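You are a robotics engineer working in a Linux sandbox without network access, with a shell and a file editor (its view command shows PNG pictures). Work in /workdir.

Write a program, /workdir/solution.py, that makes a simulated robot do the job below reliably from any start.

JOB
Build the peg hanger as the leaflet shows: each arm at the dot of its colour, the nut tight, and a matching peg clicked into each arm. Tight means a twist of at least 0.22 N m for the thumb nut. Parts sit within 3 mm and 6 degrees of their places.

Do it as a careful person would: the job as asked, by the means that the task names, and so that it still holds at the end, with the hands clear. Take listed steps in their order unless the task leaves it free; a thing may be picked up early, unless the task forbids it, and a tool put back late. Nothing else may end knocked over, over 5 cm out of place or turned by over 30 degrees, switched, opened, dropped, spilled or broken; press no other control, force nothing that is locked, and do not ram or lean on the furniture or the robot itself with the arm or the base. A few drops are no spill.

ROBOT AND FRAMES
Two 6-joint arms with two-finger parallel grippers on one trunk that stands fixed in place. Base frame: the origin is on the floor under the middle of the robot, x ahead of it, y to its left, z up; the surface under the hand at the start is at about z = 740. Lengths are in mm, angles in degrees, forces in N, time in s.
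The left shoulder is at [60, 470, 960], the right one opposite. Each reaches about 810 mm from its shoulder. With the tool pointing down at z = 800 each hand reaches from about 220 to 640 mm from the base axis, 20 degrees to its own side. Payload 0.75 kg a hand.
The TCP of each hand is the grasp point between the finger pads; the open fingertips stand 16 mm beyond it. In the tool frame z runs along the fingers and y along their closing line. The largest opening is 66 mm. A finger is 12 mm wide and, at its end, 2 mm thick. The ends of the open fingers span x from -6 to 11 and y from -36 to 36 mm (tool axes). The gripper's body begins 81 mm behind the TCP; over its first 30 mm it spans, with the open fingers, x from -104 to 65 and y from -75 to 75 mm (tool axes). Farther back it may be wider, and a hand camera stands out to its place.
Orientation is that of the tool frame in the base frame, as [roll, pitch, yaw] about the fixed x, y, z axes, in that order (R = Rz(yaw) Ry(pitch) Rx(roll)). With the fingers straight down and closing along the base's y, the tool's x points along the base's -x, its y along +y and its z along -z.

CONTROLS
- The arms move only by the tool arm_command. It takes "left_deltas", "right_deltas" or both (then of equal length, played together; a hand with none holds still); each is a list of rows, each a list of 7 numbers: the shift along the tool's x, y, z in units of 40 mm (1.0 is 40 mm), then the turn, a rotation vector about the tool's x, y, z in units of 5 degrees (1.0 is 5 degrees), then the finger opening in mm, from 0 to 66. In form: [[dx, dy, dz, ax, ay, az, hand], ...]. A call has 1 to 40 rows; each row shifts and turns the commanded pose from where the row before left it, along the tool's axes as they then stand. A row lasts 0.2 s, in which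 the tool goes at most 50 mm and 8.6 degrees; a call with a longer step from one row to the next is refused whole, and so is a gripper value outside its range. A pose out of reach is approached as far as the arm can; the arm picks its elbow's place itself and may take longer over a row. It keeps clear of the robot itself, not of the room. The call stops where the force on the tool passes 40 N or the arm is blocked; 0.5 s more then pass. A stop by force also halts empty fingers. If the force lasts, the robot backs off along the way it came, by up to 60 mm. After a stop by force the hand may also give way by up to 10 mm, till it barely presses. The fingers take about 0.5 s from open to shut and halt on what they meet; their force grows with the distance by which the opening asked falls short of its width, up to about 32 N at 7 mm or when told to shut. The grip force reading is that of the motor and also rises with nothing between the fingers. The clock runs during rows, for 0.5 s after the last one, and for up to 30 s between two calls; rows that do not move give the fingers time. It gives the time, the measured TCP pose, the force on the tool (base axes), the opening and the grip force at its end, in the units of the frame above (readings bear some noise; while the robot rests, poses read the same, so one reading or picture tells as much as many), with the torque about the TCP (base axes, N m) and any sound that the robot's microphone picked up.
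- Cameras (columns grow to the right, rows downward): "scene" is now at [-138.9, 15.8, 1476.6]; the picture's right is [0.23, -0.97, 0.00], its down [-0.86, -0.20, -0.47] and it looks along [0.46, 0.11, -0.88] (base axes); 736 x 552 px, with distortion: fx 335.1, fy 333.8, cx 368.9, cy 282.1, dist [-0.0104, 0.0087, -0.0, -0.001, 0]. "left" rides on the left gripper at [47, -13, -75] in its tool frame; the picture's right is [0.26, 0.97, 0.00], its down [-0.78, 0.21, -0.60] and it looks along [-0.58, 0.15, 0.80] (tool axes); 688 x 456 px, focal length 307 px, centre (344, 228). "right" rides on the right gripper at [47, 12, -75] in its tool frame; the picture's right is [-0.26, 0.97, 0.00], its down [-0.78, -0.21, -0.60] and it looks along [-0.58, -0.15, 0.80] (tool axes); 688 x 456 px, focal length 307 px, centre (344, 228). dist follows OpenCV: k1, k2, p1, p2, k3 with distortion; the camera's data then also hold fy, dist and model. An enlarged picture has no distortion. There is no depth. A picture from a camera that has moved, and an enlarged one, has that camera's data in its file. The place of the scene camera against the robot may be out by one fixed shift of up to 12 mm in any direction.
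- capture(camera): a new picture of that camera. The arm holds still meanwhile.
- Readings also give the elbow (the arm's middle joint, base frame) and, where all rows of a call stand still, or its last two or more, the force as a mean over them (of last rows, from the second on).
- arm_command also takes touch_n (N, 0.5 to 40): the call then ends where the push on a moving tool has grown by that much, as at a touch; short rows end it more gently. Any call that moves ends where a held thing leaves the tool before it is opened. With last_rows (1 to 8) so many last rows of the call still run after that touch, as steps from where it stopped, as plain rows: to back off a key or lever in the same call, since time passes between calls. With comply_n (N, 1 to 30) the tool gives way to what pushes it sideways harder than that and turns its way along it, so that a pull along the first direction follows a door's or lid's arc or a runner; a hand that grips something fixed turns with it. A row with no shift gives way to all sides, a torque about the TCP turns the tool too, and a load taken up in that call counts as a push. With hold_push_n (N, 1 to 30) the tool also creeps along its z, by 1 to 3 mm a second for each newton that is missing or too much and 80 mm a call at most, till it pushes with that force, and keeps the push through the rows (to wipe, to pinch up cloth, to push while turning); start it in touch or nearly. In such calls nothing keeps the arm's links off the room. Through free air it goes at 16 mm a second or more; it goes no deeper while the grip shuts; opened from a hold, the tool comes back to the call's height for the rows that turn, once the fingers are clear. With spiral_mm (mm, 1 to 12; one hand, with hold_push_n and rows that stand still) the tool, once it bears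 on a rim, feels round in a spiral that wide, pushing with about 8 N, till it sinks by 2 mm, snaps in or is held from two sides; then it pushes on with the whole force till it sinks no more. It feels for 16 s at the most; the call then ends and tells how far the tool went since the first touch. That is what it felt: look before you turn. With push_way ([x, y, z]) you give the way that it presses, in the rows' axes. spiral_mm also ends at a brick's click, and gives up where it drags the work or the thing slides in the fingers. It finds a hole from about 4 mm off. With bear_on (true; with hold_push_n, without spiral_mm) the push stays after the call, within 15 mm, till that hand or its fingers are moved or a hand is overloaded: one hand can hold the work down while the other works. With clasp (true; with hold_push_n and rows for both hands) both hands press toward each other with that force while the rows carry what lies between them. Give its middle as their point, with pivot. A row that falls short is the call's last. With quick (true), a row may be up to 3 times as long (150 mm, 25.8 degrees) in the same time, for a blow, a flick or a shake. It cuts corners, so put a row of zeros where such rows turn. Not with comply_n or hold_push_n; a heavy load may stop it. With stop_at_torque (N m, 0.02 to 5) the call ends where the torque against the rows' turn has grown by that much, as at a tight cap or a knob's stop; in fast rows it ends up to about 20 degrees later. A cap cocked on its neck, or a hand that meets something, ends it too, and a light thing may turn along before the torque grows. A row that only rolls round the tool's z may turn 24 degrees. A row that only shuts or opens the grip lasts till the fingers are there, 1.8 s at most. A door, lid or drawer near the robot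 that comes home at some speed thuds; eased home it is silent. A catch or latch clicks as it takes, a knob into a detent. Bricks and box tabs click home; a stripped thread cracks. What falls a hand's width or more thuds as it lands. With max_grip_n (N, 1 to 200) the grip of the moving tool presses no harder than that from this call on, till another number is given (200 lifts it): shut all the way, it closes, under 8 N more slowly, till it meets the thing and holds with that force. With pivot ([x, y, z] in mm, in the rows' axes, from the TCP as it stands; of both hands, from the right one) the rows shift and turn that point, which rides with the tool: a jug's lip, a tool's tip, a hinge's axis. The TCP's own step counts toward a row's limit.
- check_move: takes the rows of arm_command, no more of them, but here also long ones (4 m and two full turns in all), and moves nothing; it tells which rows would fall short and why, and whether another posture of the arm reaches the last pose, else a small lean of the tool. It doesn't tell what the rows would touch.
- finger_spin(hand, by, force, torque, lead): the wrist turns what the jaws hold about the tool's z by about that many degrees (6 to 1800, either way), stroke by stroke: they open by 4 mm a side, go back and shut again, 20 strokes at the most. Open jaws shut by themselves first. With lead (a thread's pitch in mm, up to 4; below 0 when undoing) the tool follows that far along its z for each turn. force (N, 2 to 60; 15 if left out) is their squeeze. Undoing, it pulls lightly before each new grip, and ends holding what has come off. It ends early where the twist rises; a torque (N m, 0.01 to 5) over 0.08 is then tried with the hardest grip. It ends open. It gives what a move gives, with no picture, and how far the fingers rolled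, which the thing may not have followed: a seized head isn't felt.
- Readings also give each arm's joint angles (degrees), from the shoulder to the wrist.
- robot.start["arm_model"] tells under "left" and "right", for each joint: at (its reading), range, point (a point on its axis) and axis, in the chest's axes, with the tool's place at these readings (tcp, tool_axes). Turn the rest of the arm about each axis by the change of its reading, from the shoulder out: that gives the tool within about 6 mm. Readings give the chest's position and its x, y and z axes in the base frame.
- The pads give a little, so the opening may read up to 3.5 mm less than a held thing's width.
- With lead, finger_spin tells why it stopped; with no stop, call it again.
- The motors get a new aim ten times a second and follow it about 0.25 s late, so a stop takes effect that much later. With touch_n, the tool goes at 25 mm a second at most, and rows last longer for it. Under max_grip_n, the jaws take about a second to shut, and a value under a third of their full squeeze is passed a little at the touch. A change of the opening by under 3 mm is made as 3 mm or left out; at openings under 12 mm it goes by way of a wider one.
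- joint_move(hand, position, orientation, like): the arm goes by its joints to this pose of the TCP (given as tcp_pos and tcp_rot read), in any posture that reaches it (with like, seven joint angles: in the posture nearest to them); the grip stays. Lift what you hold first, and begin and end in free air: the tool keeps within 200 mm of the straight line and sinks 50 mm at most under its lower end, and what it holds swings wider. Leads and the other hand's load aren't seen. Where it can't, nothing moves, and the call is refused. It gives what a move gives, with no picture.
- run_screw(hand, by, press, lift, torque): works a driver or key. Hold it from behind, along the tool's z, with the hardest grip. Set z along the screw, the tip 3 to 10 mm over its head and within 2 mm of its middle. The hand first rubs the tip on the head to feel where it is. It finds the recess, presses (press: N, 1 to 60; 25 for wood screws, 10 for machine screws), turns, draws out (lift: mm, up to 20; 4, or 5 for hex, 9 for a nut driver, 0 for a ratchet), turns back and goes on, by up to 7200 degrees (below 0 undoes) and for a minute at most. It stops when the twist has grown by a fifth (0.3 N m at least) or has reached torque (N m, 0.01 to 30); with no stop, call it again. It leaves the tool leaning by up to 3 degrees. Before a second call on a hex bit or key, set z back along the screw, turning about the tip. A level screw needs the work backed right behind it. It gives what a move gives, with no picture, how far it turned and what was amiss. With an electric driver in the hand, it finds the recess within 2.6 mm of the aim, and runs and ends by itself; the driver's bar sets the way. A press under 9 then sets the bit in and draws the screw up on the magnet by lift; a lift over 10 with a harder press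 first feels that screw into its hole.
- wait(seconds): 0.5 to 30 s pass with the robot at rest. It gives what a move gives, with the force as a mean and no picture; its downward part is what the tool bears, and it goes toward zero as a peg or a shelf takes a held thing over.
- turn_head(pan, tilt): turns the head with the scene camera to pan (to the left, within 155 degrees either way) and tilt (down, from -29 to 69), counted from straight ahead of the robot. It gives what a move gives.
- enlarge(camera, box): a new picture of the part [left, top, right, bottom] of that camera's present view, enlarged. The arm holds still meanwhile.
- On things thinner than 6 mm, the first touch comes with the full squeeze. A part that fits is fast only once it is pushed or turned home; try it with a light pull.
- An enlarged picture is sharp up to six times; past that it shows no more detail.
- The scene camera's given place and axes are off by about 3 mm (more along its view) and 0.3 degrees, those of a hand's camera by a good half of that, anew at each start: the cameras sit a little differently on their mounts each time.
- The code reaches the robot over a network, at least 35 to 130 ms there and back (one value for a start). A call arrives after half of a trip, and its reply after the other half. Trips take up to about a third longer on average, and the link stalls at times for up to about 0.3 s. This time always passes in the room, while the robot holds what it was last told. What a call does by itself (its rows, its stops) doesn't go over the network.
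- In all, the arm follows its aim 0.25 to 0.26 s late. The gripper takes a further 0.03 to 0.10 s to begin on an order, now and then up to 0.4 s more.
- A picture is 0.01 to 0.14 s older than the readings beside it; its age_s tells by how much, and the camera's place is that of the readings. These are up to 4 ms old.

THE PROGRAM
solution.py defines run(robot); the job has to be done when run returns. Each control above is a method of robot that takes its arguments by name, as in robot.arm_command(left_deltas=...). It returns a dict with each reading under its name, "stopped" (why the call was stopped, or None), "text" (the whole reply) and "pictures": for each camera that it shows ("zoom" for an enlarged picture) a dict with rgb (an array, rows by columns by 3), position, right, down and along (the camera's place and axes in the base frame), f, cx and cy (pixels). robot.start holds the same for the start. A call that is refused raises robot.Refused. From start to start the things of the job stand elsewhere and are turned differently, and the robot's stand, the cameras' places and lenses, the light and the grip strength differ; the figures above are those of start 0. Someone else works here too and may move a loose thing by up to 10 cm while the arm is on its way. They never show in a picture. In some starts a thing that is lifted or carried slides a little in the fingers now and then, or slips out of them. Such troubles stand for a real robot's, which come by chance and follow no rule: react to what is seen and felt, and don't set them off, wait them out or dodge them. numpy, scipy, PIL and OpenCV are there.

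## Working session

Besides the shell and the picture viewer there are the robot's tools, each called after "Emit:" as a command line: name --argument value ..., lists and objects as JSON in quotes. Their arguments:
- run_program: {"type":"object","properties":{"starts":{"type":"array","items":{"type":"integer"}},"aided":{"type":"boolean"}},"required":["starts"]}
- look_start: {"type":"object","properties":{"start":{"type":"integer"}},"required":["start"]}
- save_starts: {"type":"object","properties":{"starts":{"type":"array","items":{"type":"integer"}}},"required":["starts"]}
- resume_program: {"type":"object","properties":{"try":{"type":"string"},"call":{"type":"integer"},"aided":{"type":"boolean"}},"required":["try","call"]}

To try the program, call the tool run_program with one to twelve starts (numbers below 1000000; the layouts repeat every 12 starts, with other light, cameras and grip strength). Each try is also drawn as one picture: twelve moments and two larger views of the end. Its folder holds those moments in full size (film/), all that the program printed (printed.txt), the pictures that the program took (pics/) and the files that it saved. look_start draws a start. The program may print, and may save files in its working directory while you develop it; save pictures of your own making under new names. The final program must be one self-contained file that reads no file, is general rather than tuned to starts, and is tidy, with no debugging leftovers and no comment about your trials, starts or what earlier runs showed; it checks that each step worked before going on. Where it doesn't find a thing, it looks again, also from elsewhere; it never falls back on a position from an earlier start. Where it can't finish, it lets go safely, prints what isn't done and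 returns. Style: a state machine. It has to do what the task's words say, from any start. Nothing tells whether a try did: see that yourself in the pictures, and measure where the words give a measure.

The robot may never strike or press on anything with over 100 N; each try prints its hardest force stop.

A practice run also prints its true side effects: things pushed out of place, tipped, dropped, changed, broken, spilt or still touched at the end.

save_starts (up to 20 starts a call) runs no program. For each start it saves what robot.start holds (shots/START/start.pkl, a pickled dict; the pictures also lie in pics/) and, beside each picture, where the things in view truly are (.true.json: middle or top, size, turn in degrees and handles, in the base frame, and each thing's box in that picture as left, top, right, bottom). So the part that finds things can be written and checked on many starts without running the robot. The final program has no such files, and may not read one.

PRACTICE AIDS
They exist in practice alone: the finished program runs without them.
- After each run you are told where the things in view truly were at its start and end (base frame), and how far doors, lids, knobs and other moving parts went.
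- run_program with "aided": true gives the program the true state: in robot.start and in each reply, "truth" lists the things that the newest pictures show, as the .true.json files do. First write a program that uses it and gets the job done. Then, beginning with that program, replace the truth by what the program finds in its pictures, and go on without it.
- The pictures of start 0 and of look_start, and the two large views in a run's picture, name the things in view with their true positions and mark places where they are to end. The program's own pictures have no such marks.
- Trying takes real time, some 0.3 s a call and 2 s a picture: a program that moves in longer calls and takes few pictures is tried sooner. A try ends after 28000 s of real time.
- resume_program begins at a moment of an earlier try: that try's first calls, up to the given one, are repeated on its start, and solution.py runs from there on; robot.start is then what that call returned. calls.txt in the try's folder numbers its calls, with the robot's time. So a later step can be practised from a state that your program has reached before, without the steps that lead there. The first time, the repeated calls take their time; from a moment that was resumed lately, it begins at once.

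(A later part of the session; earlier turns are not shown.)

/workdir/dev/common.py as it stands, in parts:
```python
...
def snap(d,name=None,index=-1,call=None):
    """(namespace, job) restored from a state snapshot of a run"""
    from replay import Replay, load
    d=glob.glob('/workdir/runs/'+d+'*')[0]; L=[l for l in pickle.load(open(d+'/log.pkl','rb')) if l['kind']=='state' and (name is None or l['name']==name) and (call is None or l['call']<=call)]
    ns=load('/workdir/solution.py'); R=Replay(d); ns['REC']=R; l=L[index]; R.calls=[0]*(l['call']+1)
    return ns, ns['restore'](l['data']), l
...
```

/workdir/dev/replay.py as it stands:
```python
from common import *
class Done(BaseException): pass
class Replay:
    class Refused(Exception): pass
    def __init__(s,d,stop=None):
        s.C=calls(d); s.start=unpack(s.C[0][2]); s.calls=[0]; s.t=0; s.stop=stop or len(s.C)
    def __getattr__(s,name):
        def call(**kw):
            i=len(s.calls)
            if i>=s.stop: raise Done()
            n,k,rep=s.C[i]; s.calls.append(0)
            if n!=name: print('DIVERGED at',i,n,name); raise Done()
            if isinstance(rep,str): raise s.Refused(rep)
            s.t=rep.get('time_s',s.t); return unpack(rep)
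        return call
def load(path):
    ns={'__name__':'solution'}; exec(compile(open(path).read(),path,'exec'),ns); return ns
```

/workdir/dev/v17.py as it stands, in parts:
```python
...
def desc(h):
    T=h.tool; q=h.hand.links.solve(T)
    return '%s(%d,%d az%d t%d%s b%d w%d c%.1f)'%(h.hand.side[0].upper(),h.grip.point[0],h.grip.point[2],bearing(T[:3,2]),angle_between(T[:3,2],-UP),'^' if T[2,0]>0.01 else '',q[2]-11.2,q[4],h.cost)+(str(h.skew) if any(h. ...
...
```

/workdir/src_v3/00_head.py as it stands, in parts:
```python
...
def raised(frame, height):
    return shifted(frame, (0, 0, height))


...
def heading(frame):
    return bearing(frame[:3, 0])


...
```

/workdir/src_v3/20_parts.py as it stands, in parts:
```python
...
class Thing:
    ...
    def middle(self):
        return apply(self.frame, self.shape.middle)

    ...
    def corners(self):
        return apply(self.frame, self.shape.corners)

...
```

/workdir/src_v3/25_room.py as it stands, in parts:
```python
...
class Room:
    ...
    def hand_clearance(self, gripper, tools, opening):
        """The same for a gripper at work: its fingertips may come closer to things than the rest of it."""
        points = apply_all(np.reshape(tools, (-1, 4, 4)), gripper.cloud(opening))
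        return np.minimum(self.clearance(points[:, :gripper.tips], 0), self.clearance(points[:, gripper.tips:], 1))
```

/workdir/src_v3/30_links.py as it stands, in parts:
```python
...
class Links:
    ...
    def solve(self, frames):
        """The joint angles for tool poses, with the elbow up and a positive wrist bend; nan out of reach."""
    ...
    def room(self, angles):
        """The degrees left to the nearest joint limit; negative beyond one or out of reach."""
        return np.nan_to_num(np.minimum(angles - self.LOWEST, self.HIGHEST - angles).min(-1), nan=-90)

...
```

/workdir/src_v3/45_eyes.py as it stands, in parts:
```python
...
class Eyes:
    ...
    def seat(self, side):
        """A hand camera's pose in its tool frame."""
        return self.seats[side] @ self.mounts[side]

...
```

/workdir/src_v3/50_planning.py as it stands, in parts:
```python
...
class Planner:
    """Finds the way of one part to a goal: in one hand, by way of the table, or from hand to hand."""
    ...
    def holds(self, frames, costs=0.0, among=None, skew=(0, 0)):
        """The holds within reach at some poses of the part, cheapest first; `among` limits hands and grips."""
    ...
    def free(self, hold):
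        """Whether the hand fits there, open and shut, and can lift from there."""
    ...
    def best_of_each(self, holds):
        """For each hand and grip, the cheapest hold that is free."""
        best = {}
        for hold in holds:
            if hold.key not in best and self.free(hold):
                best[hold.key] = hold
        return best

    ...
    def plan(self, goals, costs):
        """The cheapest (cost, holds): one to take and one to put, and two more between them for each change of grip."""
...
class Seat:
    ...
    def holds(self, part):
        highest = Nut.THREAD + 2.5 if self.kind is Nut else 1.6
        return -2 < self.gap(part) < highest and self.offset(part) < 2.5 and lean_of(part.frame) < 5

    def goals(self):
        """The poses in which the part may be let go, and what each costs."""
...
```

```bash
cd /workdir; cat src/60_world.py src/20_parts.py src/15_gripper.py
```

```text
# ---------------------------------------------------------------- what is where

class World:
    """The fixtures, the seats and the loose parts, as the cameras last showed them."""

    PLATFORM = Thing(Shape([box((-200, 185), (-700, 700), (TABLE, 865))]), np.eye(4))
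    PLAY = (1.5, 1.5, 0.05, 0.1, 0.1, 2)
    SLIPS = [pose(rot_y(pivot), (x, 0, z)) for pivot in (0, 6, -6, 12, -12, 20, -20, 30, -30, 42, -42)
             for x in (0, 4, -4, 9, -9) for z in (0, 4, -4, 9, -9)]

    def __init__(self, eyes, hands, hub, colours, leaflet):
        self.eyes, self.hands = eyes, hands
        self.hub, self.stand = Thing(hub_shape(colours), hub), Thing(stand_shape(), hub)
        self.leaflet, self.rack = leaflet and Thing(*leaflet), None
        self.seats, self.loose = seats_on(self.hub, colours), []

    @property
    def parts(self):
        return self.loose + [seat.part for seat in self.seats if seat.part]

    @property
    def nut(self):
        return next(seat for seat in self.seats if seat.kind is Nut)

    def items(self, *without):
        things = [self.PLATFORM, self.hub, self.stand, self.leaflet, self.rack] + self.parts
        return [thing.item for thing in things if thing and thing not in without]

    def room(self, *without):
        return Room(self.items(*without, *(hand.load for hand in self.hands.values())))

    def hand_bodies(self, view):
        return [item for side, hand in self.hands.items() for item in hand.bodies[:2 if side == view.camera else None]]

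    def blockers(self, view, *without):
        """Everything that may hide a part from a camera."""
        return self.items(self.leaflet, *without) + self.hand_bodies(view)

    def ground(self, point):
        return HUB_TOP + STAND_FLOOR if norm((point - self.stand.frame[:3, 3])[:2]) < STAND_RADIUS else TABLE

    def refit(self, view, thing, sigmas, start=None, reaches=(3.0, 1.5, 0.8, 0.5)):
        """Fit a thing near a pose that is off by about these sigmas."""
        start = thing.frame if start is None else start
        return fit_shape([(view, self.blockers(view, thing))], thing.shape, start, thing.loosely(start, sigmas), reaches)

    def survey(self, sign):
        """Look over the left (1) or right (-1) half of the table for loose parts."""
        corners = [(x, sign * y, TABLE) for x, far in ((230, 540), (840, 580)) for y in (-50, far)]
        view = self.eyes.zoom("scene", np.array(corners), 0)
        for part in list(self.loose):
            if view.inside(view.pixels(part.corners)).all():
                start = part.frame
                fit = self.refit(view, part, (4, 4, 4, 0.5, 0.5, 2), reaches=(4.0, 2.0))
                if not fit.good(0.4, 15) or norm(level_with(view, part, fit.frame, start)[:3, 3] - start[:3, 3]) > 7:
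                    self.loose.remove(part)
        self.discover(view)

    def discover(self, view):
        """Add the parts that a picture shows and that are not yet known."""
        known = [(Shape([lathe([(46, STAND_FLOOR), (46, 0)])]), self.hub.frame)] + self.items(self.stand, self.rack)
        found = find_parts(view, self.ground, self.blockers(view), known)
        self.loose += found
        self.line_up([part for part in found if isinstance(part, Peg) and lean_of(part.frame) < 10])

    def line_up(self, pegs):
        """Pegs stand with their jaws along the rack, whose place and direction follow from theirs."""
        if self.rack is None and len(pegs) > 4:
            places = np.array([peg.frame[:3, 3] for peg in pegs])
            yaw = min(range(180), key=lambda yaw: np.ptp(places @ rot_z(yaw)[:, 1]))
            local = places @ rot_z(yaw)
            (left, near, _), (right, far, _) = local.min(0) - 25, local.max(0) + 25
            self.rack = Thing(Shape([box((left, right), (near, far), (TABLE, RACK_TOP - 2))]), upright(yaw, (0, 0, 0)))
        for peg in pegs:
            peg.frame = upright(heading((self.rack or peg).frame), [*peg.frame[:2, 3], RACK_TOP])

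    def look_closely(self, hand, part):
        """Measure a part that a hand is about to take with that hand's camera."""
        view = self.eyes.zoom(hand.side, part.corners, 14)
        start = slide_search(view, part.shape, part.frame, 14, self.blockers(view, part))[0]
        if part.corners_low(part.frame) < RACK_TOP:
            sigmas = (6, 6, 1 if isinstance(part, Peg) else 2.5, 0.6, 0.6, 6)
            fit = self.refit(view, part, sigmas, level_with(view, part, start, part.frame))
        else:
            fit = self.refit(view, part, (3, 3, 3, 4, 4, 4), start)
        if not fit.good(0.55):
            raise Setback(f"the {part.name} is not where it was")
        part.frame = fit.frame

    def realign(self):
        """Measure the seated arms again: they have play in their slots, and so has the hub in the stand."""
        view = self.eyes.zoom("scene", self.stand.corners, 0)
        for seat in self.seats:
            if seat.kind is Peg:
                arm = seat.host
                starts = [self.hub.frame @ pose(rot_z(yaw)) @ inverse(self.hub.frame) @ arm.frame for yaw in (0, 3, -3, 6, -6)]
                fit = max((self.refit(view, arm, self.PLAY, start) for start in starts), key=lambda fit: fit.share)
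                arm.frame = fit.frame if fit.good(0.55) else arm.frame
                if seat.done:
                    seat.part.frame = upright(heading(seat.part.frame), seat.frame[:3, 3])

    def watch(self, seat, part, cameras):
        """Pictures of a part at its seat, with the seat's host measured anew and each camera lined up on it."""
        host, sights = seat.host, []
        for camera in cameras:
            view = self.eyes.zoom(camera, np.vstack([part.corners, host.corners]), 10)
            if camera == "scene":
                fit = self.refit(view, host, self.PLAY)
                host.frame = fit.frame if fit.good(0.55) else host.frame
            else:
                start = slide_search(view, host.shape, host.frame, 6, self.blockers(view, host))[0]
                fit = self.refit(view, host, (2, 2, 2, 0.2, 0.2, 0.3), start)
                if fit.good(0.5):
                    anchor = apply(inverse(host.frame), seat.frame[:3, 3])
                    view.frame = shifted(view.frame, seat.frame[:3, 3] - apply(fit.frame, anchor))
                elif self.hands[camera].load:
                    continue
            sights.append((view, self.blockers(view, part)))
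        return sights

    def locate(self, hand, seat):
        """Measure a load over its seat from the head and from the other hand; it may have slid or swung in the grip."""
        part, pinch = hand.load, hand.frame @ pose(None, PINCH)
        if not hand.gripping:
            raise Setback(f"the {part.name} has fallen")
        sights = self.watch(seat, part, [camera for camera in Eyes.CAMERAS if camera != hand.side or seat.kind is Peg])

        def refine(start):
            return fit_shape(sights, part.shape, start, about(inverse(start) @ pinch, (2, 1, 2, 1.2, 4, 1.2)))

        fit = refine(part.frame)
        if not fit.good(0.62) and not seat.plugged(part):
            evidence = Evidence(sights, part.shape)
            starts = sorted((pinch @ slip @ inverse(pinch) @ part.frame for slip in self.SLIPS), key=evidence)
            slipped = max(map(refine, starts[-3:]), key=lambda fit: fit.share * evidence(fit.frame))
            if slipped.share * evidence(slipped.frame) > 1.15 * fit.share * evidence(fit.frame):
                fit = slipped
        if not fit.good(0.36):
            raise Setback(f"the {part.name} has slipped in the {hand.side} hand")
        hand.hold, part.frame = inverse(hand.frame) @ fit.frame, fit.frame

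    def inspect(self, seat):
        """Measure the part in a seat with all cameras. Returns whether it is there at all."""
        part, fits = seat.part, []
        sights = self.watch(seat, part, Eyes.CAMERAS)
        home = seat.frame if seat.kind is Arm else upright(heading(part.frame), seat.frame[:3, 3])
        for start in (part.frame if seat.kind is Nut else home, part.frame, raised(home, 5), raised(home, seat.entry)):
            fits.append(fit_shape(sights, part.shape, start, part.loosely(start, (1.5, 1.5, 4, 3, 3, 4))))
            if fits[-1].good(0.65):
                break
        fit = max(fits, key=lambda fit: fit.share)
        part.frame = fit.frame
        return fit.good(0.45)


# ---------------------------------------------------------------- the parts, each in its own frame

TABLE, RACK_TOP = 740.0, 760.0
COLOURS = ("green", "red", "blue", "yellow")

# The hub's origin is the middle of its top face; slot k points 45 k degrees from its x.
HUB_TOP = 833.0
DOT_CIRCLE, DOT_RADIUS = 16.8, 4.65
STUD_TOP = 28.0
SLOT = np.array([24.45, 0.0, -14.0])
STAND_RADIUS, STAND_FLOOR, STAND_RIM = 127.0, -18.0, -14.0


def hub_shape(colours):
    core = Solid(apply(upright(22.5, (0, 0, 0)), np.vstack([circle(25.9, z, count=8) for z in (SLOT[2], -0.3)])))
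    stud = lathe([(5.0, 0), (5.0, STUD_TOP)], count=12)
    dots = [Mark(circle(DOT_RADIUS, 0, DOT_CIRCLE * np.array([cos(45 * k), sin(45 * k)]), 16), colour)
            for k, colour in enumerate(colours)]
    return Shape([core, stud], None, dots)


def stand_shape():
    """The stand with the hub's blocks, in the hub's frame."""
    half = np.array([(31.2, 5.55), (43.3, 5.55), (43.3, 17.9), (31.2, 12.9)])
    outline = np.vstack([half, (half * [1, -1]) @ rot_z(45)[:2, :2].T])
    block = np.vstack([np.column_stack([outline, np.full(len(outline), z)]) for z in (STAND_FLOOR, -0.5)])
    sector = np.array([(radius * cos(a), radius * sin(a), z) for radius in (103.5, STAND_RADIUS)
                       for a in (0, 7.5, 15, 22.5) for z in (-33, STAND_RIM)])
    return Shape([lathe([(STAND_RADIUS - 1, -33), (STAND_RADIUS - 1, STAND_FLOOR)], count=32)]
                 + [Solid(block @ rot_z(45 * k).T, 99) for k in range(8)]
                 + [Solid(sector @ rot_z(22.5 * k).T, 99) for k in range(16)])


class Thing:
    """A shape at a pose."""

    def __init__(self, shape, frame):
        self.shape, self.frame = shape, frame

    @property
    def middle(self):
        return apply(self.frame, self.shape.middle)

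    @property
    def corners(self):
        return apply(self.frame, self.shape.corners)

    @property
    def item(self):
        return self.shape, self.frame

    def loosely(self, frame, sigmas):
        """The covariance of a pose with these errors along and about the base axes, at the thing's middle."""
        return about(pose(frame[:3, :3].T, self.shape.middle), sigmas)


class Part(Thing):
    """A loose part. `rests` are the ways it can lie, the first being the right way up; `tip` goes in first."""

    shapes, marks, airs = {}, [], [np.eye(3)]

    def __init__(self, colour, frame=None):
        key = (type(self), colour)
        if key not in self.shapes:
            self.shapes[key] = Shape(self.solids, colour, self.marks)
        super().__init__(self.shapes[key], frame)
        self.colour, self.name = colour, f"{colour} {type(self).__name__.lower()}"

    def corners_low(self, frame):
        return apply(frame, self.shape.corners)[:, 2].min()

    def laid(self, rest, yaw, place, height):
        """The pose in which it lies on a level surface with its middle over a place."""
        axes = rot_z(yaw) @ rest
        middle = axes @ self.shape.middle
        return pose(axes, (place[0] - middle[0], place[1] - middle[1], height - (self.shape.corners @ axes[2]).min()))


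class Arm(Part):
    """Origin: the bottom of the head's back; x runs to the socket."""

    SOCKET = np.array([91.55, 0.0, 18.6])
    HEIGHT = 14.0
    solids = [box((0, 6.3), (-8.5, 8.5), (0, HEIGHT), 0.9), box((1, 86), (-4.96, 4.96), (0, HEIGHT), 0.9),
              lathe([(8.75, 0), (9.45, 0.7), (9.45, 17.9), (8.75, 18.6)], SOCKET[:2])]
    rests = [np.eye(3), rot_x(90), rot_x(-90), rot_y(-2.9) @ rot_x(180)]
    airs = [rot_x(roll) for roll in (45, -45, 90, -90)]
    points = skin(solids, 5)
    tip = np.array([4.0, 0.0, 0.0])
    grips = ([Grip((x, 0, 7.2), tool_axes(flip, tilt), 10.0, cost + 0.8 * (tilt < 0))
              for x, cost in ((53, 0), (38, 0.5), (66, 1.2), (22, 2)) for tilt in range(-30, 71, 10) for flip in (0, 180)]
             + [Grip((3.25, 0, 12.6), tool_axes(0, tilt), 17.0, 1.5, 9) for tilt in (*range(24, 50, 4), *range(50, 68, 2))]
             + [Grip((91.55, 0, 11), tool_axes(azimuth, tilt), 18.9, 2.5, precise=False)
                for azimuth in range(0, 360, 15) for tilt in (15, 35, 48, 58) if abs(sin(azimuth)) < 0.8]
             + [Grip((x, 0, 7), rot_x(roll) @ tool_axes(flip, tilt), width, 1, precise=False)
                for roll, width in ((90, HEIGHT), (-90, HEIGHT), (180, 10.0))
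                for x in (28, 66) for flip in (0, 180) for tilt in range(-30, 61, 15)])


class Peg(Part):
    """Origin: under the collar; x runs across the jaws."""

    PIN = 9.0
    solids = [Solid([(sx * (half - bx), sy * (6.05 - by), z - (bz if z == 60 else 0))
                     for half, z in ((7.62, 4), (7.07, 46.8), (3.12, 60)) for sx in (1, -1) for sy in (1, -1)
                     for bx, by, bz in ((0.4, 0, 0.4), (0, 0.4, 0.4), (0.4, 0.4, 0))]),
              lathe([(8, 0), (8, 3.2), (7.2, 4)], count=20),
              lathe([(2.3, -PIN), (3.2, 1 - PIN), (3.2, 0.5)], count=12)]
    rests = [np.eye(3), rot_y(-2.5) @ rot_z(-90) @ rot_x(-90), rot_y(91.5)]
    points = skin(solids, 5)
    tip = np.array([0.0, 0.0, -PIN])
    grips = [Grip(rot_z(azimuth + flip) @ (0.8, 0, z), tool_axes(azimuth + flip, tilt), width, cost)
             for azimuth, z, width, cost in ((0, 50, 12.1, 0.6), (0, 32, 12.1, 0), (0, 20, 12.1, 0.2),
                                             (90, 41, 14.4, 0.2), (90, 20, 15.0, 0))
             for flip in (0, 180) for tilt in (10, 20, 30, 38, 46, 54, 62, 69, 76, 83, 90)]


class Disc(Part):
    """Origin: the middle of its underside."""

    HEIGHT = 9.0
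    solids = [lathe([(29.1, 0), (29.5, 0.4), (29.5, HEIGHT - 0.4), (29.1, HEIGHT)], count=48)]
    rests = [np.eye(3)]
    points = skin(solids, 6)
    tip = np.zeros(3)
    grips = [Grip((0, 0, 3.2 + 5 * sin(tilt)), tool_axes(azimuth, tilt), 59.0, tilt / 40)
             for azimuth in range(0, 360, 15) for tilt in range(0, 56, 8)]


class Nut(Part):
    """Origin: the middle of its underside; a lobe lies on its x. It drops over the stud to `THREAD` above its place."""

    HEIGHT, THREAD, PITCH = 18.0, 9.4, 1.5
    solids = ([lathe([(12, 0), (12, 5)]), lathe([(16.15, 4.4), (16.15, 17.8)], count=16)]
              + [lathe([(5.7, 4.6), (5.7, 17.8)], (12.3 * cos(a), 12.3 * sin(a)), 16) for a in range(0, 360, 45)])
    rests = [np.eye(3)]
    points = skin(solids, 6)
    tip = np.zeros(3)
    grips = [Grip(rot_z(azimuth) @ (2, 0, 9), tool_axes(azimuth, tilt), 35.5, abs(tilt - 38) / 20)
             for azimuth in np.arange(22.5, 360, 45) for tilt in (15, 30, 38, 45, 52)]


# ---------------------------------------------------------------- the gripper, in the tool frame

PINCH = np.array([3.5, 0.0, 15.0])
WIDEST = 66.0


def tool_axes(azimuth, tilt):
    """Fingers leaning from straight down toward an azimuth, closing level, with the camera underneath."""
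    return rot_z(azimuth) @ rot_y(180 - tilt)


def finger_shape(sign):
    sections = [(16.3, -1.5, 8.5, 0, 2), (-8, -11.5, 13.8, 2.7, 13.2), (-30, -20.5, 18.5, 5.2, 23.3),
                (-47, -28, 28.5, 7.1, 27.5), (-72, -19.5, 19.5, 8.2, 28.3)]
    corners = [[(x, sign * y, z) for x in sides[:2] for y in sides[2:]] for z, *sides in sections]
    return Shape([Solid(np.vstack(corners[first:last])) for first, last in ((0, 2), (1, 3), (2, 5))], "dark")


class Gripper:
    """The bodies of one hand, and points on them for collision checks; the first `tips` are on the fingertips."""

    FINGERS = {sign: finger_shape(sign) for sign in (1, -1)}

    def __init__(self, side):
        camera = 12.5 if side == "right" else -12.5
        camera = box((42, 64), (camera - 11, camera + 11), (-93, -70))
        bulk = [box((-20, 20), (-76, 76), (-99, -72)), box((-40, 45), (-23, 23), (-135, -85)),
                box((-36, 36), (-36, 36), (-235, -135)), box((-119, -40), (-24, 24), (-140, -93))]
        self.palm = Shape([camera] + bulk, "dark")
        solids = self.FINGERS[1].solids
        tip, rest = np.vstack([solids[0].corners, skin(solids[:1], 3.5)]), skin(solids[1:], 9)
        groups = [(tip, 1), (tip * [1, -1, 1], -1), (rest, 1), (rest * [1, -1, 1], -1),
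                  (np.vstack([skin([camera], 9), skin(bulk, 19)]), 0)]
        self.points = np.vstack([points for points, _ in groups])
        self.travel = np.vstack([np.tile([0, sign / 2, 0], (len(points), 1)) for points, sign in groups])
        self.tips = 2 * len(tip)

    def cloud(self, opening):
        return self.points + opening * self.travel

    def fingers(self, tool, opening):
        return [(shape, tool @ pose(None, (0, sign * opening / 2, 0))) for sign, shape in self.FINGERS.items()]

    def bodies(self, tool, opening):
        return self.fingers(tool, opening) + [(self.palm, tool)]


class Grip:
    """A way to hold a part: `frame` is the tool's pose in the part's frame. Only `precise` ones serve to fit it."""

    def __init__(self, point, axes, width, cost, play=12.0, precise=True):
        self.frame = pose(axes, np.asarray(point, float) - axes @ PINCH)
        self.point, self.width, self.cost, self.precise = np.asarray(point, float), width, cost, precise
        self.opening = min(width + play, WIDEST)

    def askew(self, yaw, roll):
        """The tool turned about the part's z and x; the part lines itself up as the fingers shut."""
        if not yaw and not roll:
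            return self.frame
        axes = rot_z(yaw) @ rot_x(roll)
        return pose(axes, self.point - axes @ self.point + abs(roll) / 8 * UP) @ self.frame
```

```bash
cd /workdir; cat dev/common.py dev/trace.py dev/mk.sh dev/sum.sh dev/lg.sh dev/v17.py dev/x13.py; ls runs
```

```text
import glob, pickle, os, sys, json
_src = ''.join(open(f).read() for f in sorted(glob.glob('/workdir/src/[0-9]*.py')))
open('/tmp/_all.py','w').write(_src)
exec(compile(_src, '/tmp/_all.py', 'exec'))
np.set_printoptions(precision=2, suppress=True, linewidth=170)
def runlog(n):
    d = glob.glob('/workdir/runs/%03d_*'%n)[0] if isinstance(n,int) else n
    return d, pickle.load(open(d+'/log.pkl','rb'))
def getview(n, name):
    d, L = runlog(n)
    l = [l for l in L if l['kind']=='pic' and l['name']==name][0]
    v = View(dict(l['pic'], rgb=cv2.imread(f'{d}/{name}.png')[:,:,::-1].copy())); v.log = l
    return v
def overlay(view, items, blockers=(), s=1, edges=False):
    im = cv2.resize(view.rgb.astype(np.uint8)[:,:,::-1].copy(), None, fx=s, fy=s, interpolation=cv2.INTER_CUBIC)
    for shape, frame in items:
        if edges or (not shape.colour and not shape.marks):
            E = np.vstack([so.edges for so in shape.solids]); eye = apply(inverse(frame), view.eye)
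            sight = unit(eye-E[:,0]); ok = ~shape.hides(eye, E[:,0]+0.3*unit(E[:,2]+E[:,3]))
            ok &= (apply(frame,E[:,0])-view.eye)@view.frame[:3,2]>5
            for p in view.pixels(apply(frame,E[ok,0])):
                if np.abs(p).max()<5000: cv2.circle(im, tuple(int(x) for x in ((p+.5)*s-.5)*16), 12, (0,0,255), -1, cv2.LINE_AA, 4)
        for pts, px, n, _l, c in visible_outlines(view, shape, frame, blockers):
            for p in px: cv2.circle(im, tuple(int(x) for x in ((p+.5)*s-.5)*16), 14, (255,0,255), -1, cv2.LINE_AA, 4)
    return im
def sheet(ims, cols, out='/workdir/m1.png', sc=1):
    h=max(i.shape[0] for i in ims); w=max(i.shape[1] for i in ims)
    W=np.zeros((h*((len(ims)+cols-1)//cols), w*cols,3),np.uint8)
    for k,i in enumerate(ims): W[(k//cols)*h:(k//cols)*h+i.shape[0],(k%cols)*w:(k%cols)*w+i.shape[1]]=i
    cv2.imwrite(out, cv2.resize(W,None,fx=sc,fy=sc,interpolation=cv2.INTER_AREA))
from scipy.optimize import least_squares
from scipy.spatial import cKDTree
def calibrate(make, p, keys, obs, rounds=3, reach=5, prior=None):
    """obs: list of [view, frame, blockers]; frames are refined in place"""
    for it in range(rounds):
        sh=make(p); data=[]
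        for v,F,bl in obs:
            pts=[]
            for _,px,n,_l,c in visible_outlines(v,sh,F,bl):
                o,ok=find_edges(v,px,n,c,reach); pts.append(np.c_[(px+n*o[:,None]),n*4][ok])
            data.append(np.vstack(pts))
        cache={}
        def one(sh,i,d):
            v,F,bl=obs[i]; F=F@untwist(d)
            M=np.vstack([np.c_[px,n*4] for _,px,n,_l,c in visible_outlines(v,sh,F,[])])
            j=cKDTree(M).query(data[i])[1]
            return ((data[i][:,:2]-M[j,:2])*M[j,2:]/4).sum(1)
        x=np.array([p[k] for k in keys]); D=np.zeros((len(obs),6))
        for gn in range(2):
            sh=make(dict(p,**dict(zip(keys,x)))); r0=[one(sh,i,D[i]) for i in range(len(obs))]; r=np.concatenate(r0)
            J=np.zeros((len(r),len(keys)+6*len(obs)))
            for a,k in enumerate(keys):
                x2=x.copy(); x2[a]+=.05; s2=make(dict(p,**dict(zip(keys,x2))))
                J[:,a]=(np.concatenate([one(s2,i,D[i]) for i in range(len(obs))])-r)/.05
            o=0
            for i in range(len(obs)):
                for a in range(6):
                    d=D[i].copy(); d[a]+=.03; J[o:o+len(r0[i]),len(keys)+6*i+a]=(one(sh,i,d)-r0[i])/.03
                o+=len(r0[i])
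            w=1/(1+(r/1.0)**2); w[np.abs(J).max(1)>40]=0
            A=J.T@(J*w[:,None])+np.eye(J.shape[1])*2; s=-np.linalg.solve(A,J.T@(w*r))
            x+=s[:len(keys)]; D+=s[len(keys):].reshape(-1,6)
        p.update(zip(keys,x))
        for i in range(len(obs)): obs[i][1]=obs[i][1]@untwist(D[i])
        print('rms',np.sqrt(np.median(r**2)).round(2),{k:round(float(p[k]),2) for k in keys})
    print('sd',np.sqrt(np.diag(np.linalg.inv(A)))[:len(keys)]*.5)
def silhouette(v,sh,F,s=1):
    im=np.zeros((int(v.height*s),int(v.width*s)),np.uint8)
    for so in sh.solids:
        cv2.fillConvexPoly(im,cv2.convexHull((v.pixels(apply(F,so.corners))*s).round().astype(np.int32)),1)
    return im
def coarse(v,sh,F,R=80):
    m=silhouette(v,sh,F).astype(np.float32); t=cv2.copyMakeBorder(v.map(sh.colour)*2-1,R,R,R,R,cv2.BORDER_CONSTANT,value=0)
    c=cv2.matchTemplate(t,m,cv2.TM_CCORR); s=np.array(cv2.minMaxLoc(c)[3])-R
    c=v.pixels(apply(F,sh.corners.mean(0))); return pose(None,v.eye)@pose(turn_onto(v.rays(c),v.rays(c+s)))@pose(None,-v.eye)@F

def calls(d):
    if isinstance(d,int): d=glob.glob('/workdir/runs/%03d_*'%d)[0]
    return pickle.load(open(d+'/calls.pkl','rb'))
def unpack(rep):
    rep=dict(rep)
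    if rep.get('pictures'): rep['pictures']={k:dict(p,rgb=cv2.imdecode(p['rgb'],1)) for k,p in rep['pictures'].items()}
    return rep
def callview(C,i,frame=None):
    v=View(list(unpack(C[i][2])['pictures'].values())[0])
    if frame is not None: v.frame=frame
    return v

def snap(d,name=None,index=-1,call=None):
    """(namespace, job) restored from a state snapshot of a run"""
    from replay import Replay, load
    d=glob.glob('/workdir/runs/'+d+'*')[0]; L=[l for l in pickle.load(open(d+'/log.pkl','rb')) if l['kind']=='state' and (name is None or l['name']==name) and (call is None or l['call']<=call)]
    ns=load('/workdir/solution.py'); R=Replay(d); ns['REC']=R; l=L[index]; R.calls=[0]*(l['call']+1)
    return ns, ns['restore'](l['data']), l
def scatter(series, title='', size=(420,330)):
    X=np.concatenate([s[0] for s in series]); Y=np.concatenate([s[1] for s in series])
    im=np.full((size[1],size[0],3),255,np.uint8); x0,x1,y0,y1=X.min(),X.max(),Y.min(),Y.max()
    px=lambda x,y:(int(20+(x-x0)/(x1-x0+1e-9)*(size[0]-40)),int(size[1]-20-(y-y0)/(y1-y0+1e-9)*(size[1]-50)))
    cv2.line(im,px(0,y0),px(0,y1),(200,200,200)); cv2.line(im,px(x0,0),px(x1,0),(200,200,200))
    for (xs,ys),c in zip(series,[(200,0,0),(0,0,220),(0,150,0),(0,150,220)]):
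        for x,y in zip(xs,ys): cv2.circle(im,px(x,y),2,c,-1)
    cv2.putText(im,'%s x %.2f..%.2f y %.2f..%.2f'%(title,x0,x1,y0,y1),(4,16),0,.5,(0,0,0),1); return im

# ---- development tracing and snapshots
import io as _io, base64 as _b64, zlib as _zlib, pickle as _pickle, os as _os
VERBOSE = 1
def _wrap(cls, name, after):
    old = getattr(cls, name)
    def new(self, *a, **k):
        before = self.angles.copy() if cls is Hand else None
        out = old(self, *a, **k); after(self, out, before, *a, **k); return out
    new.__name__ = name; setattr(cls, name, new)
def _nudged(H, out, before, goal, point, touching=False):
    if VERBOSE: note('   nudge' + '!' * touching, -H.miss(goal, point), 'dq', H.angles - before, 'way', H.way.round().astype(int), 'bias', H.bias, 'Fz', H.force[2], H.reply.get('heard') or '')
_wrap(Hand, 'nudge', _nudged)
_wrap(Hand, 'follow', lambda H, out, b, path, rest=0: VERBOSE and note('   follow', len(path), -H.miss(H.links.forward(path[-1]), PINCH), 'bias', H.bias))
_wrap(Hand, 'press', lambda H, out, b, goal, point, force: note('   press', force, -H.miss(goal, point), 'dQ', H.angles - b, 'B', H.bias, H.force, H.width, H.reply.get('heard') or '', 'SHORT' * ('out of reach' in H.reply['text'])))
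_wrap(Hand, 'move', lambda H, out, b, aims, *a, **k: len(aims) == 1 and H.width > 30 and H.opening == 0 and H.load is None and note('   turn', H.width, H.moment[2], H.reply.get('heard') or ''))
_wrap(Hand, 'feel', lambda H, out, b, force: note('   feel', H.miss(H.links.forward(b), H.tip) * -1, str(H.reply['stopped'])[30:90], _sound(H)))
def _sound(H): return H.reply.get('heard') or ''
_wrap(Hand, 'set_fingers', lambda H, out, b, opening, **k: note('   fingers', opening, H.width, H.miss(H.links.forward(b), PINCH) * -1, H.reply.get('heard') or '', H.moment[2]))
_fit_shape = fit_shape
QUIET = [0]
_realign = World.realign
def realign(self):
    QUIET[0] = 1; before = [s.frame for s in self.seats if s.kind is Peg]; _realign(self); QUIET[0] = 0
    note('   realigned', np.array([norm((s.frame - b)[:2, 3]) for s, b in zip([s for s in self.seats if s.kind is Peg], before)]))
World.realign = realign
def fit_shape(sights, shape, start, spread, reaches=(3.0, 1.5, 0.8, 0.5)):
    f = _fit_shape(sights, shape, start, spread, reaches)
    if len(reaches) > 3 and not QUIET[0]:
        note('   fit', '+'.join(v.camera[0] for v, _ in sights), shape.colour or 'hub', len(shape.corners), f.share, f.count, twist(inverse(start) @ f.frame), *(['sd', np.sqrt(np.diag(f.covariance))] if f.count and VERBOSE > 1 else []))
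        for v, bl in sights:
            pts = [px for _, px, *_r in visible_outlines(v, shape, f.frame, bl)]
            LOG.append(dict(kind='fit', call=v.call, at=len(REC.calls) - 1, cam=v.frame, colour=shape.colour, n=len(shape.corners), prior=start, frame=f.frame, share=f.share, pixels=np.vstack(pts + [np.zeros((0, 2))]).astype(np.float32)))
    return f
_view = Eyes.view
def _viewed(self, camera, picture):
    v = _view(self, camera, picture); v.call = len(REC.calls) - 1; return v
Eyes.view = _viewed
def _located(W, out, b, hand, seat):
    F = inverse(seat.frame) @ hand.load.frame
    note('   located tip', apply(F, hand.load.tip) - hand.load.tip, 'turn', unrot(F[:3, :3]))
_wrap(World, 'locate', _located)
_wrap(World, 'inspect', lambda W, out, b, seat: note('   inspected', out, seat.name, 'gap', seat.gap(seat.part), 'off', seat.offset(seat.part), 'turn', unrot((inverse(seat.frame) @ seat.part.frame)[:3, :3])))
def _desc(h):
    T = h.tool; q = h.hand.links.solve(T)
    return '%s(%d,%d az%d t%d%s b%d)' % (h.hand.side[0].upper(), h.grip.point[0], h.grip.point[2], bearing(T[:3, 2]), angle_between(T[:3, 2], -UP), '^' if T[2, 0] > 0.01 else '', q[2] - 11.2)
_KINDS = (Arm, Peg, Disc, Nut)
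class _P(_pickle.Pickler):
    def persistent_id(s, o):
        if o is REC: return ('robot',)
        if isinstance(o, type) and globals().get(o.__name__) is o and o.__module__ == __name__: return ('cls', o.__name__)
        if isinstance(o, Gripper): return ('gripper', 'right' if o.palm.solids[0].corners[:, 1].mean() > 0 else 'left')
        if isinstance(o, Grip):
            for k in _KINDS:
                for i, g in enumerate(k.grips):
                    if g is o: return ('grip', k.__name__, i)
        if isinstance(o, Shape):
            for (k, c), sh in Part.shapes.items():
                if sh is o: return ('shape', k.__name__, c)
        if isinstance(o, np.ndarray) and o.size > 100000: return ('none',)
class _U(_pickle.Unpickler):
    def persistent_load(s, p):
        g = globals()
        if p[0] == 'robot': return REC
        if p[0] == 'cls': return g[p[1]]
        if p[0] == 'gripper': return Gripper(p[1])
        if p[0] == 'grip': return g[p[1]].grips[p[2]]
        if p[0] == 'shape': return g[p[1]](p[2]).shape
def snapshot(job):
    b = _io.BytesIO(); _P(b).dump(job); return _zlib.compress(b.getvalue())
def restore(data):
    return _U(_io.BytesIO(_zlib.decompress(data))).load()
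STOP = lambda job, name: False
def _state(name):
    old = getattr(Job, name)
    def new(self):
        if type(REC).__name__ == 'Recorder':
            LOG.append(dict(kind='state', name=name, call=len(REC.calls) - 1, data=snapshot(self)))
        note('==', name, *([self.part.name, round(heading(self.seat.frame))] + [_desc(h) for h in self.holds] if name == 'take' else []))
        if STOP(self, name): return None
        return old(self)
    new.__name__ = name; setattr(Job, name, new)
for _n in 'find_fixtures calibrate survey choose take set_down hand_over insert lower click screw let_go check recover tighten search review finish'.split():
    if hasattr(Job, _n): _state(_n)
#!/bin/sh
# usage: mk.sh [extra files in dev/]  -> development solution.py with the recorder
cd /workdir; (cat src/[0-9]*.py; for f in "$@"; do cat dev/$f; done; cat dev/rec.py) > solution.py; python3 -m py_compile solution.py
#!/bin/sh
# usage: sum.sh RUN -> one line per part and every setback
for d in /workdir/runs/$1*; do echo "## $d"; grep -E "== (take|screw|tighten|search|finish)|inspected|Setback|feel|Not done|built|Traceback|Error|No .* is in sight|Could not|real time" $d/printed.txt | sed -E 's/ +/ /g; s/\[ /[/g; s/ turn .*//; s/inspected True [a-z]+ [a-z]+/ ->/; s/feel .*/feel/' | awk '{ if ($0 ~ / -> |feel/) { sub(/^\[[^]]*\]/,""); printf "%s", $0 } else printf "\n%s", $0 } END {print ""}' | sed -E 's/== take //; s/ az/ /g' | cut -c1-190; done
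#!/bin/sh
# usage: lg.sh RUN first last [extra grep -v pattern]
awk -v a=$2 -v b=$3 '{ if (match($0,/^\[[0-9]+/)) n=substr($0,2,RLENGTH-1)+0; if (n>=a && n<=b) print }' /workdir/runs/$1*/printed.txt | grep -v -E "${4:-zzzz}" | sed -E 's/ +/ /g; s/ dq .*Fz/ Fz/; s/ bias .*//; s/\[ /[/g' | cut -c1-170
import time
from common import *
from replay import Replay
def desc(h):
    T=h.tool; q=h.hand.links.solve(T)
    return '%s(%d,%d az%d t%d%s b%d w%d c%.1f)'%(h.hand.side[0].upper(),h.grip.point[0],h.grip.point[2],bearing(T[:3,2]),angle_between(T[:3,2],-UP),'^' if T[2,0]>0.01 else '',q[2]-11.2,q[4],h.cost)+(str(h.skew) if any(h.skew) else '')
def layout(k):
    fn=f'/tmp/lay{k}.pkl'; d=f'/workdir/runs/010_start{k}'; C=calls(d); s=callview(C,4); v=callview(C,5); R=Replay(d)
    hands={x:Hand(R,x) for x in('left','right')}
    HUB,cols=find_hub(v); sh=hub_shape(cols); HUB=fit_shape([(v,[])],sh,HUB,[15,15,.1,.3,.3,5]).frame
    stand=(stand_shape(),HUB); leaf=find_leaflet(s,HUB,[stand])
    ground=lambda p: HUB_TOP+STAND_FLOOR if norm((p-HUB[:3,3])[:2])<105 else TABLE
    truth=[x for i in (6,7) for x in C[i][2]['truth']]; found=[]
    if os.path.exists(fn): found=[globals()[n](c,F) for n,c,F in pickle.load(open(fn,'rb'))]
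    else:
        for i in (6,7):
            found+=find_parts(callview(C,i),ground,[stand,(sh,HUB)],[p.item for p in found]+[(Shape([lathe([(46,-18),(46,0)])]),HUB),leaf])
        pickle.dump([(type(p).__name__,p.colour,p.frame) for p in found],open(fn,'wb'))
    off=np.median([min((np.array(x['centre'])-p.middle for x in truth),key=norm) for p in found],0)*[1,1,0]
    HUB=upright(heading(HUB),HUB[:3,3]+off); stand=(stand[0],HUB)
    yaw=[x['yaw'] for x in truth if 'peg' in x['name']][0]
    for p in found:
        p.frame=shifted(p.frame,off)
        if isinstance(p,Peg): p.frame=upright(yaw,[*p.frame[:2,3],760])
    return hands,Thing(sh,HUB),cols,[World.PLATFORM.item,stand,(sh,HUB),leaf],found
if __name__=='__main__':
  for k in map(int,sys.argv[2:]):
    hands,hub,cols,fix,found=layout(k); worst=float(sys.argv[1])
    print('layout',k%12,hub.frame[:2,3].round(),len(found)); T=time.time()
    for seat in seats_on(hub,cols):
        t=time.time(); plans=[]
        for p in [p for p in found if type(p) is seat.kind and p.colour==seat.colour and not hasattr(p,'used')]:
            room=Room(fix+[o.item for o in found if o is not p])
            plans.append((*Planner(hands,room,p).plan(*seat.goals()),p))
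        c,h,p=min(plans,key=lambda x:x[0]); p.used=1; at=p.middle[:2].round(); p.frame=seat.frame; seat.part=p
        if c>worst: print('  %-10s %4d %.1f %.1fs'%(p.name,heading(seat.frame),c,time.time()-t),at,' '.join(map(desc,h or [])), ('yaw%d'%wrap(heading(h[-1].frame)-heading(seat.frame))) if h and seat.kind is Peg else '')
    print('  time',round(time.time()-T))

_N = [0]
def STOP(job, name):
    _N[0] += name == 'recover'
    return _N[0] >= 9 or _time.time() - _T0 > 4600
002_start0
003_start0
004_start0
005_start0
006_start0
006_start3
006_start9
007_start0
007_start9
008_start0
009_start0
010_start12
010_start13
010_start14
010_start15
010_start16
010_start17
010_start18
010_start19
010_start20
010_start21
010_start22
010_start23
011_start0
012_start0
012_start3
013_start0
014_start0
014_start3
015_start0
015_start3
016_start3
017_start3
018_start0
018_start3
019_start0
020_start0
020_start3
021_start3
022_start3
023_start3
024_start3
025_start3
026_start0
027_start3
028_start0
029_start0
030_start0
031_start25
031_start26
031_start32
031_start34
```

```bash
cd /workdir/dev; sh sum.sh 031_start26; sh sum.sh 031_start32 | head -20; cat > y1.py <<'E'
from common import *
from v17 import desc
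ns,job,l=snap('031_start26','choose'); print(l['call'])
w=job.world
for p in w.loose: print(p.name,p.middle.round(),round(heading(p.frame)))
print([(s.name,round(heading(s.frame)),s.done) for s in w.seats[:8]])
print('leaflet',w.leaflet.corners[:,:2].round(),'rack',w.rack.corners[:,:2].round())
E
python3 y1.py; ls ../runs/031_start26 ../runs/031_start26/film
```

```text
## /workdir/runs/031_start26

[31 46s 98r] green arm 0 L(53,7 95 t0 b115) L(53,7 -140 t0 b89) L(3,12 -140 t54 b77) L(3,12 0 t54 b40)
[45 73s 146r] green arm 0 L(3,12 -140 t54 b77) L(3,12 0 t54 b40)  -> gap -0.13 off 0.42
[72 103s 225r] red arm 90 L(53,7 -177 t30^ b52) L(53,7 -90 t30^ b51)  -> gap 0.02 off 0.63
[99 133s 297r] red arm -90 L(53,7 24 t0 b46) L(53,7 -120 t0 b89) R(53,7 59 t29 b56) R(53,7 89 t29 b52)
[114 157s 341r] red arm -90 R(53,7 59 t29 b56) R(53,7 89 t29 b52)  -> gap -0.02 off 0.35
No green arm is in sight and within reach.
[143 186s 416r] == search
No green arm is in sight and within reach.
[163 214s 475r] == finish
Not done: green arm (step 2), blue arm (step 3), yellow arm (step 3), yellow arm (step 3), blue arm (step 3), dark disc (step 4), teal nut (step 5), green peg (step 6), red peg (step 6), red
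real time 475
## /workdir/runs/031_start32

[31 46s 94r] green arm -1 L(53,7 -124 t0 b62) L(53,7 -120 t0 b66) L(3,12 -120 t58 b65) L(3,12 0 t58 b45)
[45 70s 137r] green arm -1 L(3,12 -120 t58 b65) L(3,12 0 t58 b45) feel feel  -> gap -0.13 off 0.5
[100 137s 326r] red arm -92 L(53,7 -121 t0 b98) L(53,7 -59 t0 b73) R(53,7 120 t49 b64) R(53,7 88 t50 b36)
[115 159s 368r] red arm -92 R(53,7 120 t49 b64) R(53,7 88 t50 b36)  -> gap -0.08 off 0.31
[147 190s 447r] red arm 89 L(53,7 18 t20 b46) L(53,7 -100 t20 b100) L(53,7 80 t49 b56) L(53,7 -90 t50 b48)
[161 211s 493r] red arm 89 L(53,7 80 t49 b56) L(53,7 -90 t50 b48)  -> gap -0.04 off 0.43
[189 244s 579r] green arm 179 L(91,11 -42 t47 b48) L(91,11 84 t48 b59) L(53,7 39 t29 b94) L(53,7 0 t29 b52)
[203 267s 625r] green arm 179 L(53,7 39 t29 b94) L(53,7 0 t29 b52)  -> gap -0.08 off 0.72
[233 294s 695r] yellow arm -45 L(3,12 -8 t44 b104) L(3,12 -45 t43 b47)
Setback: the left hand has no clear way
Setback: the left hand has no clear way
Setback: the left hand has no clear way
Setback: the left hand has no clear way
Setback: the left hand has no clear way
Setback: the left hand has no clear way
Setback: the left hand has no clear way
Setback: the left hand has no clear way
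[242 307s 718r] == finish
163
dark disc [305.  34. 744.] 0
blue arm [406. 195. 749.] 16
yellow arm [435. 131. 749.] 164
yellow arm [527. 353. 749.] -1
green arm [648. 129. 749.] -162
blue arm [684. 228. 749.] -96
teal nut [ 417. -370.  749.] 22
blue peg [ 507. -365.  786.] 71
red peg [ 523. -319.  786.] 71
yellow peg [ 540. -274.  786.] 71
green peg [ 554. -227.  786.] 71
yellow peg [ 561. -384.  786.] 71
green peg [ 575. -337.  786.] 71
blue peg [ 591. -292.  786.] 71
red peg [ 607. -246.  786.] 71
[('green arm', 1, np.True_), ('red arm', 91, np.True_), ('red arm', -89, np.True_), ('green arm', -179, False), ('blue arm', 46, False), ('yellow arm', -44, False), ('yellow arm', 136, False), ('blue arm', -134, False)]
leaflet [[ 760. -171.]
 [ 760. -171.]
 [ 775.  283.]
 [ 775.  283.]
 [ 979. -179.]
 [ 979. -179.]
 [ 995.  275.]
 [ 995.  275.]
 [ 760. -171.]
 [ 760. -171.]
 [ 775.  283.]
 [ 775.  283.]
 [ 979. -179.]
 [ 979. -179.]
 [ 995.  275.]
 [ 995.  275.]
 [ 778. -172.]
 [ 778. -172.]
 [ 793.  282.]
 [ 793.  282.]
 [ 979. -179.]
 [ 979. -179.]
 [ 995.  275.]
 [ 995.  275.]
 [ 778. -172.]
 [ 778. -172.]
 [ 793.  282.]
 [ 793.  282.]
 [ 979. -179.]
 [ 979. -179.]
 [ 995.  275.]
 [ 995.  275.]
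 [ 796. -173.]
 [ 796. -173.]
 [ 811.  281.]
 [ 811.  281.]
 [ 979. -179.]
 [ 979. -179.]
 [ 995.  275.]
 [ 995.  275.]
 [ 796. -173.]
 [ 796. -173.]
 [ 811.  281.]
 [ 811.  281.]
 [ 979. -179.]
 [ 979. -179.]
 [ 995.  275.]
 [ 995.  275.]
 [ 814. -173.]
 [ 814. -173.]
 [ 829.  281.]
 [ 829.  281.]
 [ 979. -179.]
 [ 979. -179.]
 [ 995.  275.]
 [ 995.  275.]
 [ 814. -173.]
 [ 814. -173.]
 [ 829.  281.]
 [ 829.  281.]
 [ 979. -179.]
 [ 979. -179.]
 [ 995.  275.]
 [ 995.  275.]
 [ 832. -174.]
 [ 832. -174.]
 [ 847.  280.]
 [ 847.  280.]
 [ 979. -179.]
 [ 979. -179.]
 [ 995.  275.]
 [ 995.  275.]
 [ 832. -174.]
 [ 832. -174.]
 [ 847.  280.]
 [ 847.  280.]
 [ 979. -179.]
 [ 979. -179.]
 [ 995.  275.]
 [ 995.  275.]
 [ 850. -175.]
 [ 850. -175.]
 [ 865.  279.]
 [ 865.  279.]
 [ 979. -179.]
 [ 979. -179.]
 [ 995.  275.]
 [ 995.  275.]
 [ 850. -175.]
 [ 850. -175.]
 [ 865.  279.]
 [ 865.  279.]
 [ 979. -179.]
 [ 979. -179.]
 [ 995.  275.]
 [ 995.  275.]
 [ 868. -175.]
 [ 868. -175.]
 [ 883.  279.]
 [ 883.  279.]
 [ 979. -179.]
 [ 979. -179.]
 [ 995.  275.]
 [ 995.  275.]
 [ 868. -175.]
 [ 868. -175.]
 [ 883.  279.]
 [ 883.  279.]
 [ 979. -179.]
 [ 979. -179.]
 [ 995.  275.]
 [ 995.  275.]
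 [ 886. -176.]
 [ 886. -176.]
 [ 901.  278.]
 [ 901.  278.]
 [ 979. -179.]
 [ 979. -179.]
 [ 995.  275.]
 [ 995.  275.]
 [ 886. -176.]
 [ 886. -176.]
 [ 901.  278.]
 [ 901.  278.]
 [ 979. -179.]
 [ 979. -179.]
 [ 995.  275.]
 [ 995.  275.]] rack [[ 577. -415.]
 [ 577. -415.]
 [ 475. -380.]
 [ 475. -380.]
 [ 640. -231.]
 [ 640. -231.]
 [ 538. -196.]
 [ 538. -196.]
 [ 577. -415.]
 [ 577. -415.]
 [ 475. -380.]
 [ 475. -380.]
 [ 640. -231.]
 [ 640. -231.]
 [ 538. -196.]
 [ 538. -196.]]
../runs/031_start26:
calls.pkl
calls.txt
film
film.png
log.pkl
pics
printed.txt
solution.py

../runs/031_start26/film:
00_0s.png
01_12s.png
02_26s.png
03_46s.png
04_68s.png
05_82s.png
06_102s.png
07_115s.png
08_139s.png
09_166s.png
10_185s.png
11_214s.png
```

View /workdir/runs/031_start26/film.png

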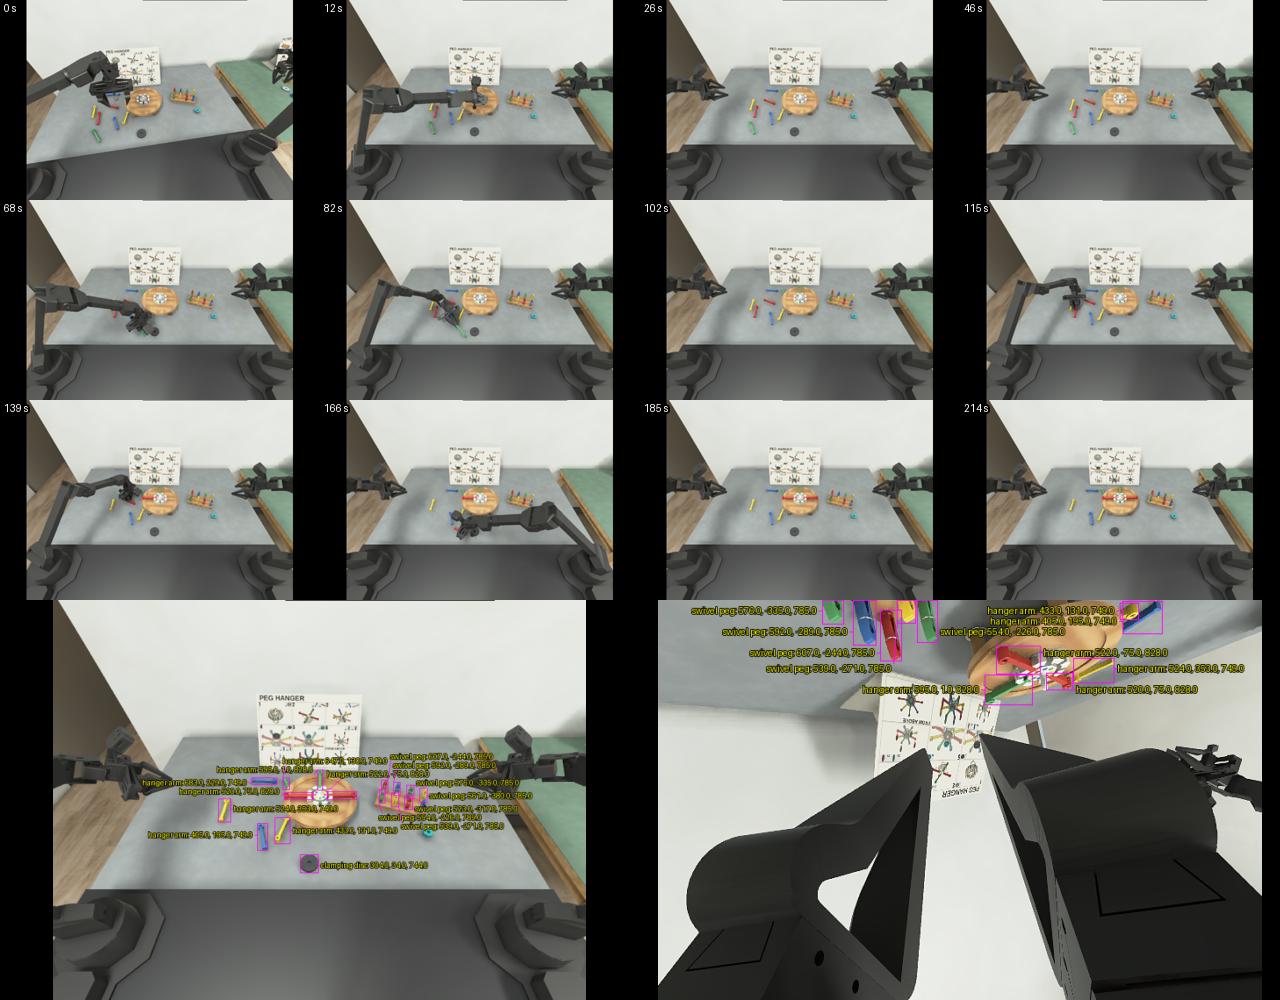

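```bash
cd /workdir/dev; cat > y1.py <<'E'
from common import *
from v17 import desc
ns,job,l=snap('031_start26','choose'); print(l['call'])
globals().update({k:ns[k] for k in ('Planner','Room','Arm')})
w=job.world
part=[p for p in w.loose if p.name=='green arm'][0]; seat=w.seats[3]
P=Planner(job.hands,w.room(part),part,job.failed)
hs=P.holds([part.frame]); print(len(hs))
for h in hs[:30]:
    print(desc(h),[round(float(P.room.hand_clearance(h.hand.gripper,h.tool,o)[0]),1) for o in (h.opening,h.grip.width)],round(float(h.hand.links.room(h.hand.links.solve(raised(h.tool,45)))),1))
askew=[hold for skew in P.SKEWS for hold in P.holds([part.frame],1+abs(skew[0])/14+abs(skew[1])/8,skew=skew)]
print(len(askew),[desc(h) for h in askew if P.free(h)])
puts=P.best_of_each(P.holds(*seat.goals())); print(len(puts))
print(P.plan(*seat.goals()))
E
python3 y1.py; python3 v17.py 14 14 
```

```text
163
10
L(91,11 az-27 t35 b55 w23 c0.4) [-67.9, -62.2] 16.6
L(91,11 az-12 t34 b52 w31 c0.8) [-68.5, -64.3] 18.5
L(91,11 az2 t47 b54 w35 c1.3) [-69.6, -67.2] 17.0
L(91,11 az2 t57 b59 w38 c1.5) [-78.2, -78.2] 16.4
L(91,11 az2 t34 b43 w42 c1.6) [-67.6, -64.3] 14.5
L(91,11 az-12 t47 b63 w20 c1.6) [-70.3, -70.0] 9.9
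L(91,11 az-12 t57 b69 w25 c1.9) [-78.2, -78.2] 12.2
L(91,11 az17 t47 b38 w53 c3.3) [-74.1, -74.1] 9.5
L(91,11 az17 t57 b42 w54 c3.5) [-92.3, -92.3] 8.6
L(91,11 az17 t34 b29 w58 c5.2) [-66.4, -62.1] 7.2
298 []
123
(inf, None)
layout 2 [521.  -0.] 18
  green arm   179 17.4 0.3s [648. 132.] L(91,11 az-74 t26 b30 w56 c9.1)(27, 16) L(91,11 az-90 t15 b96 w29 c0.5) R(53,7 az59 t29 b56 w29 c0.2) R(53,7 az0 t29 b49 w57 c1.1) 
  time 3
```

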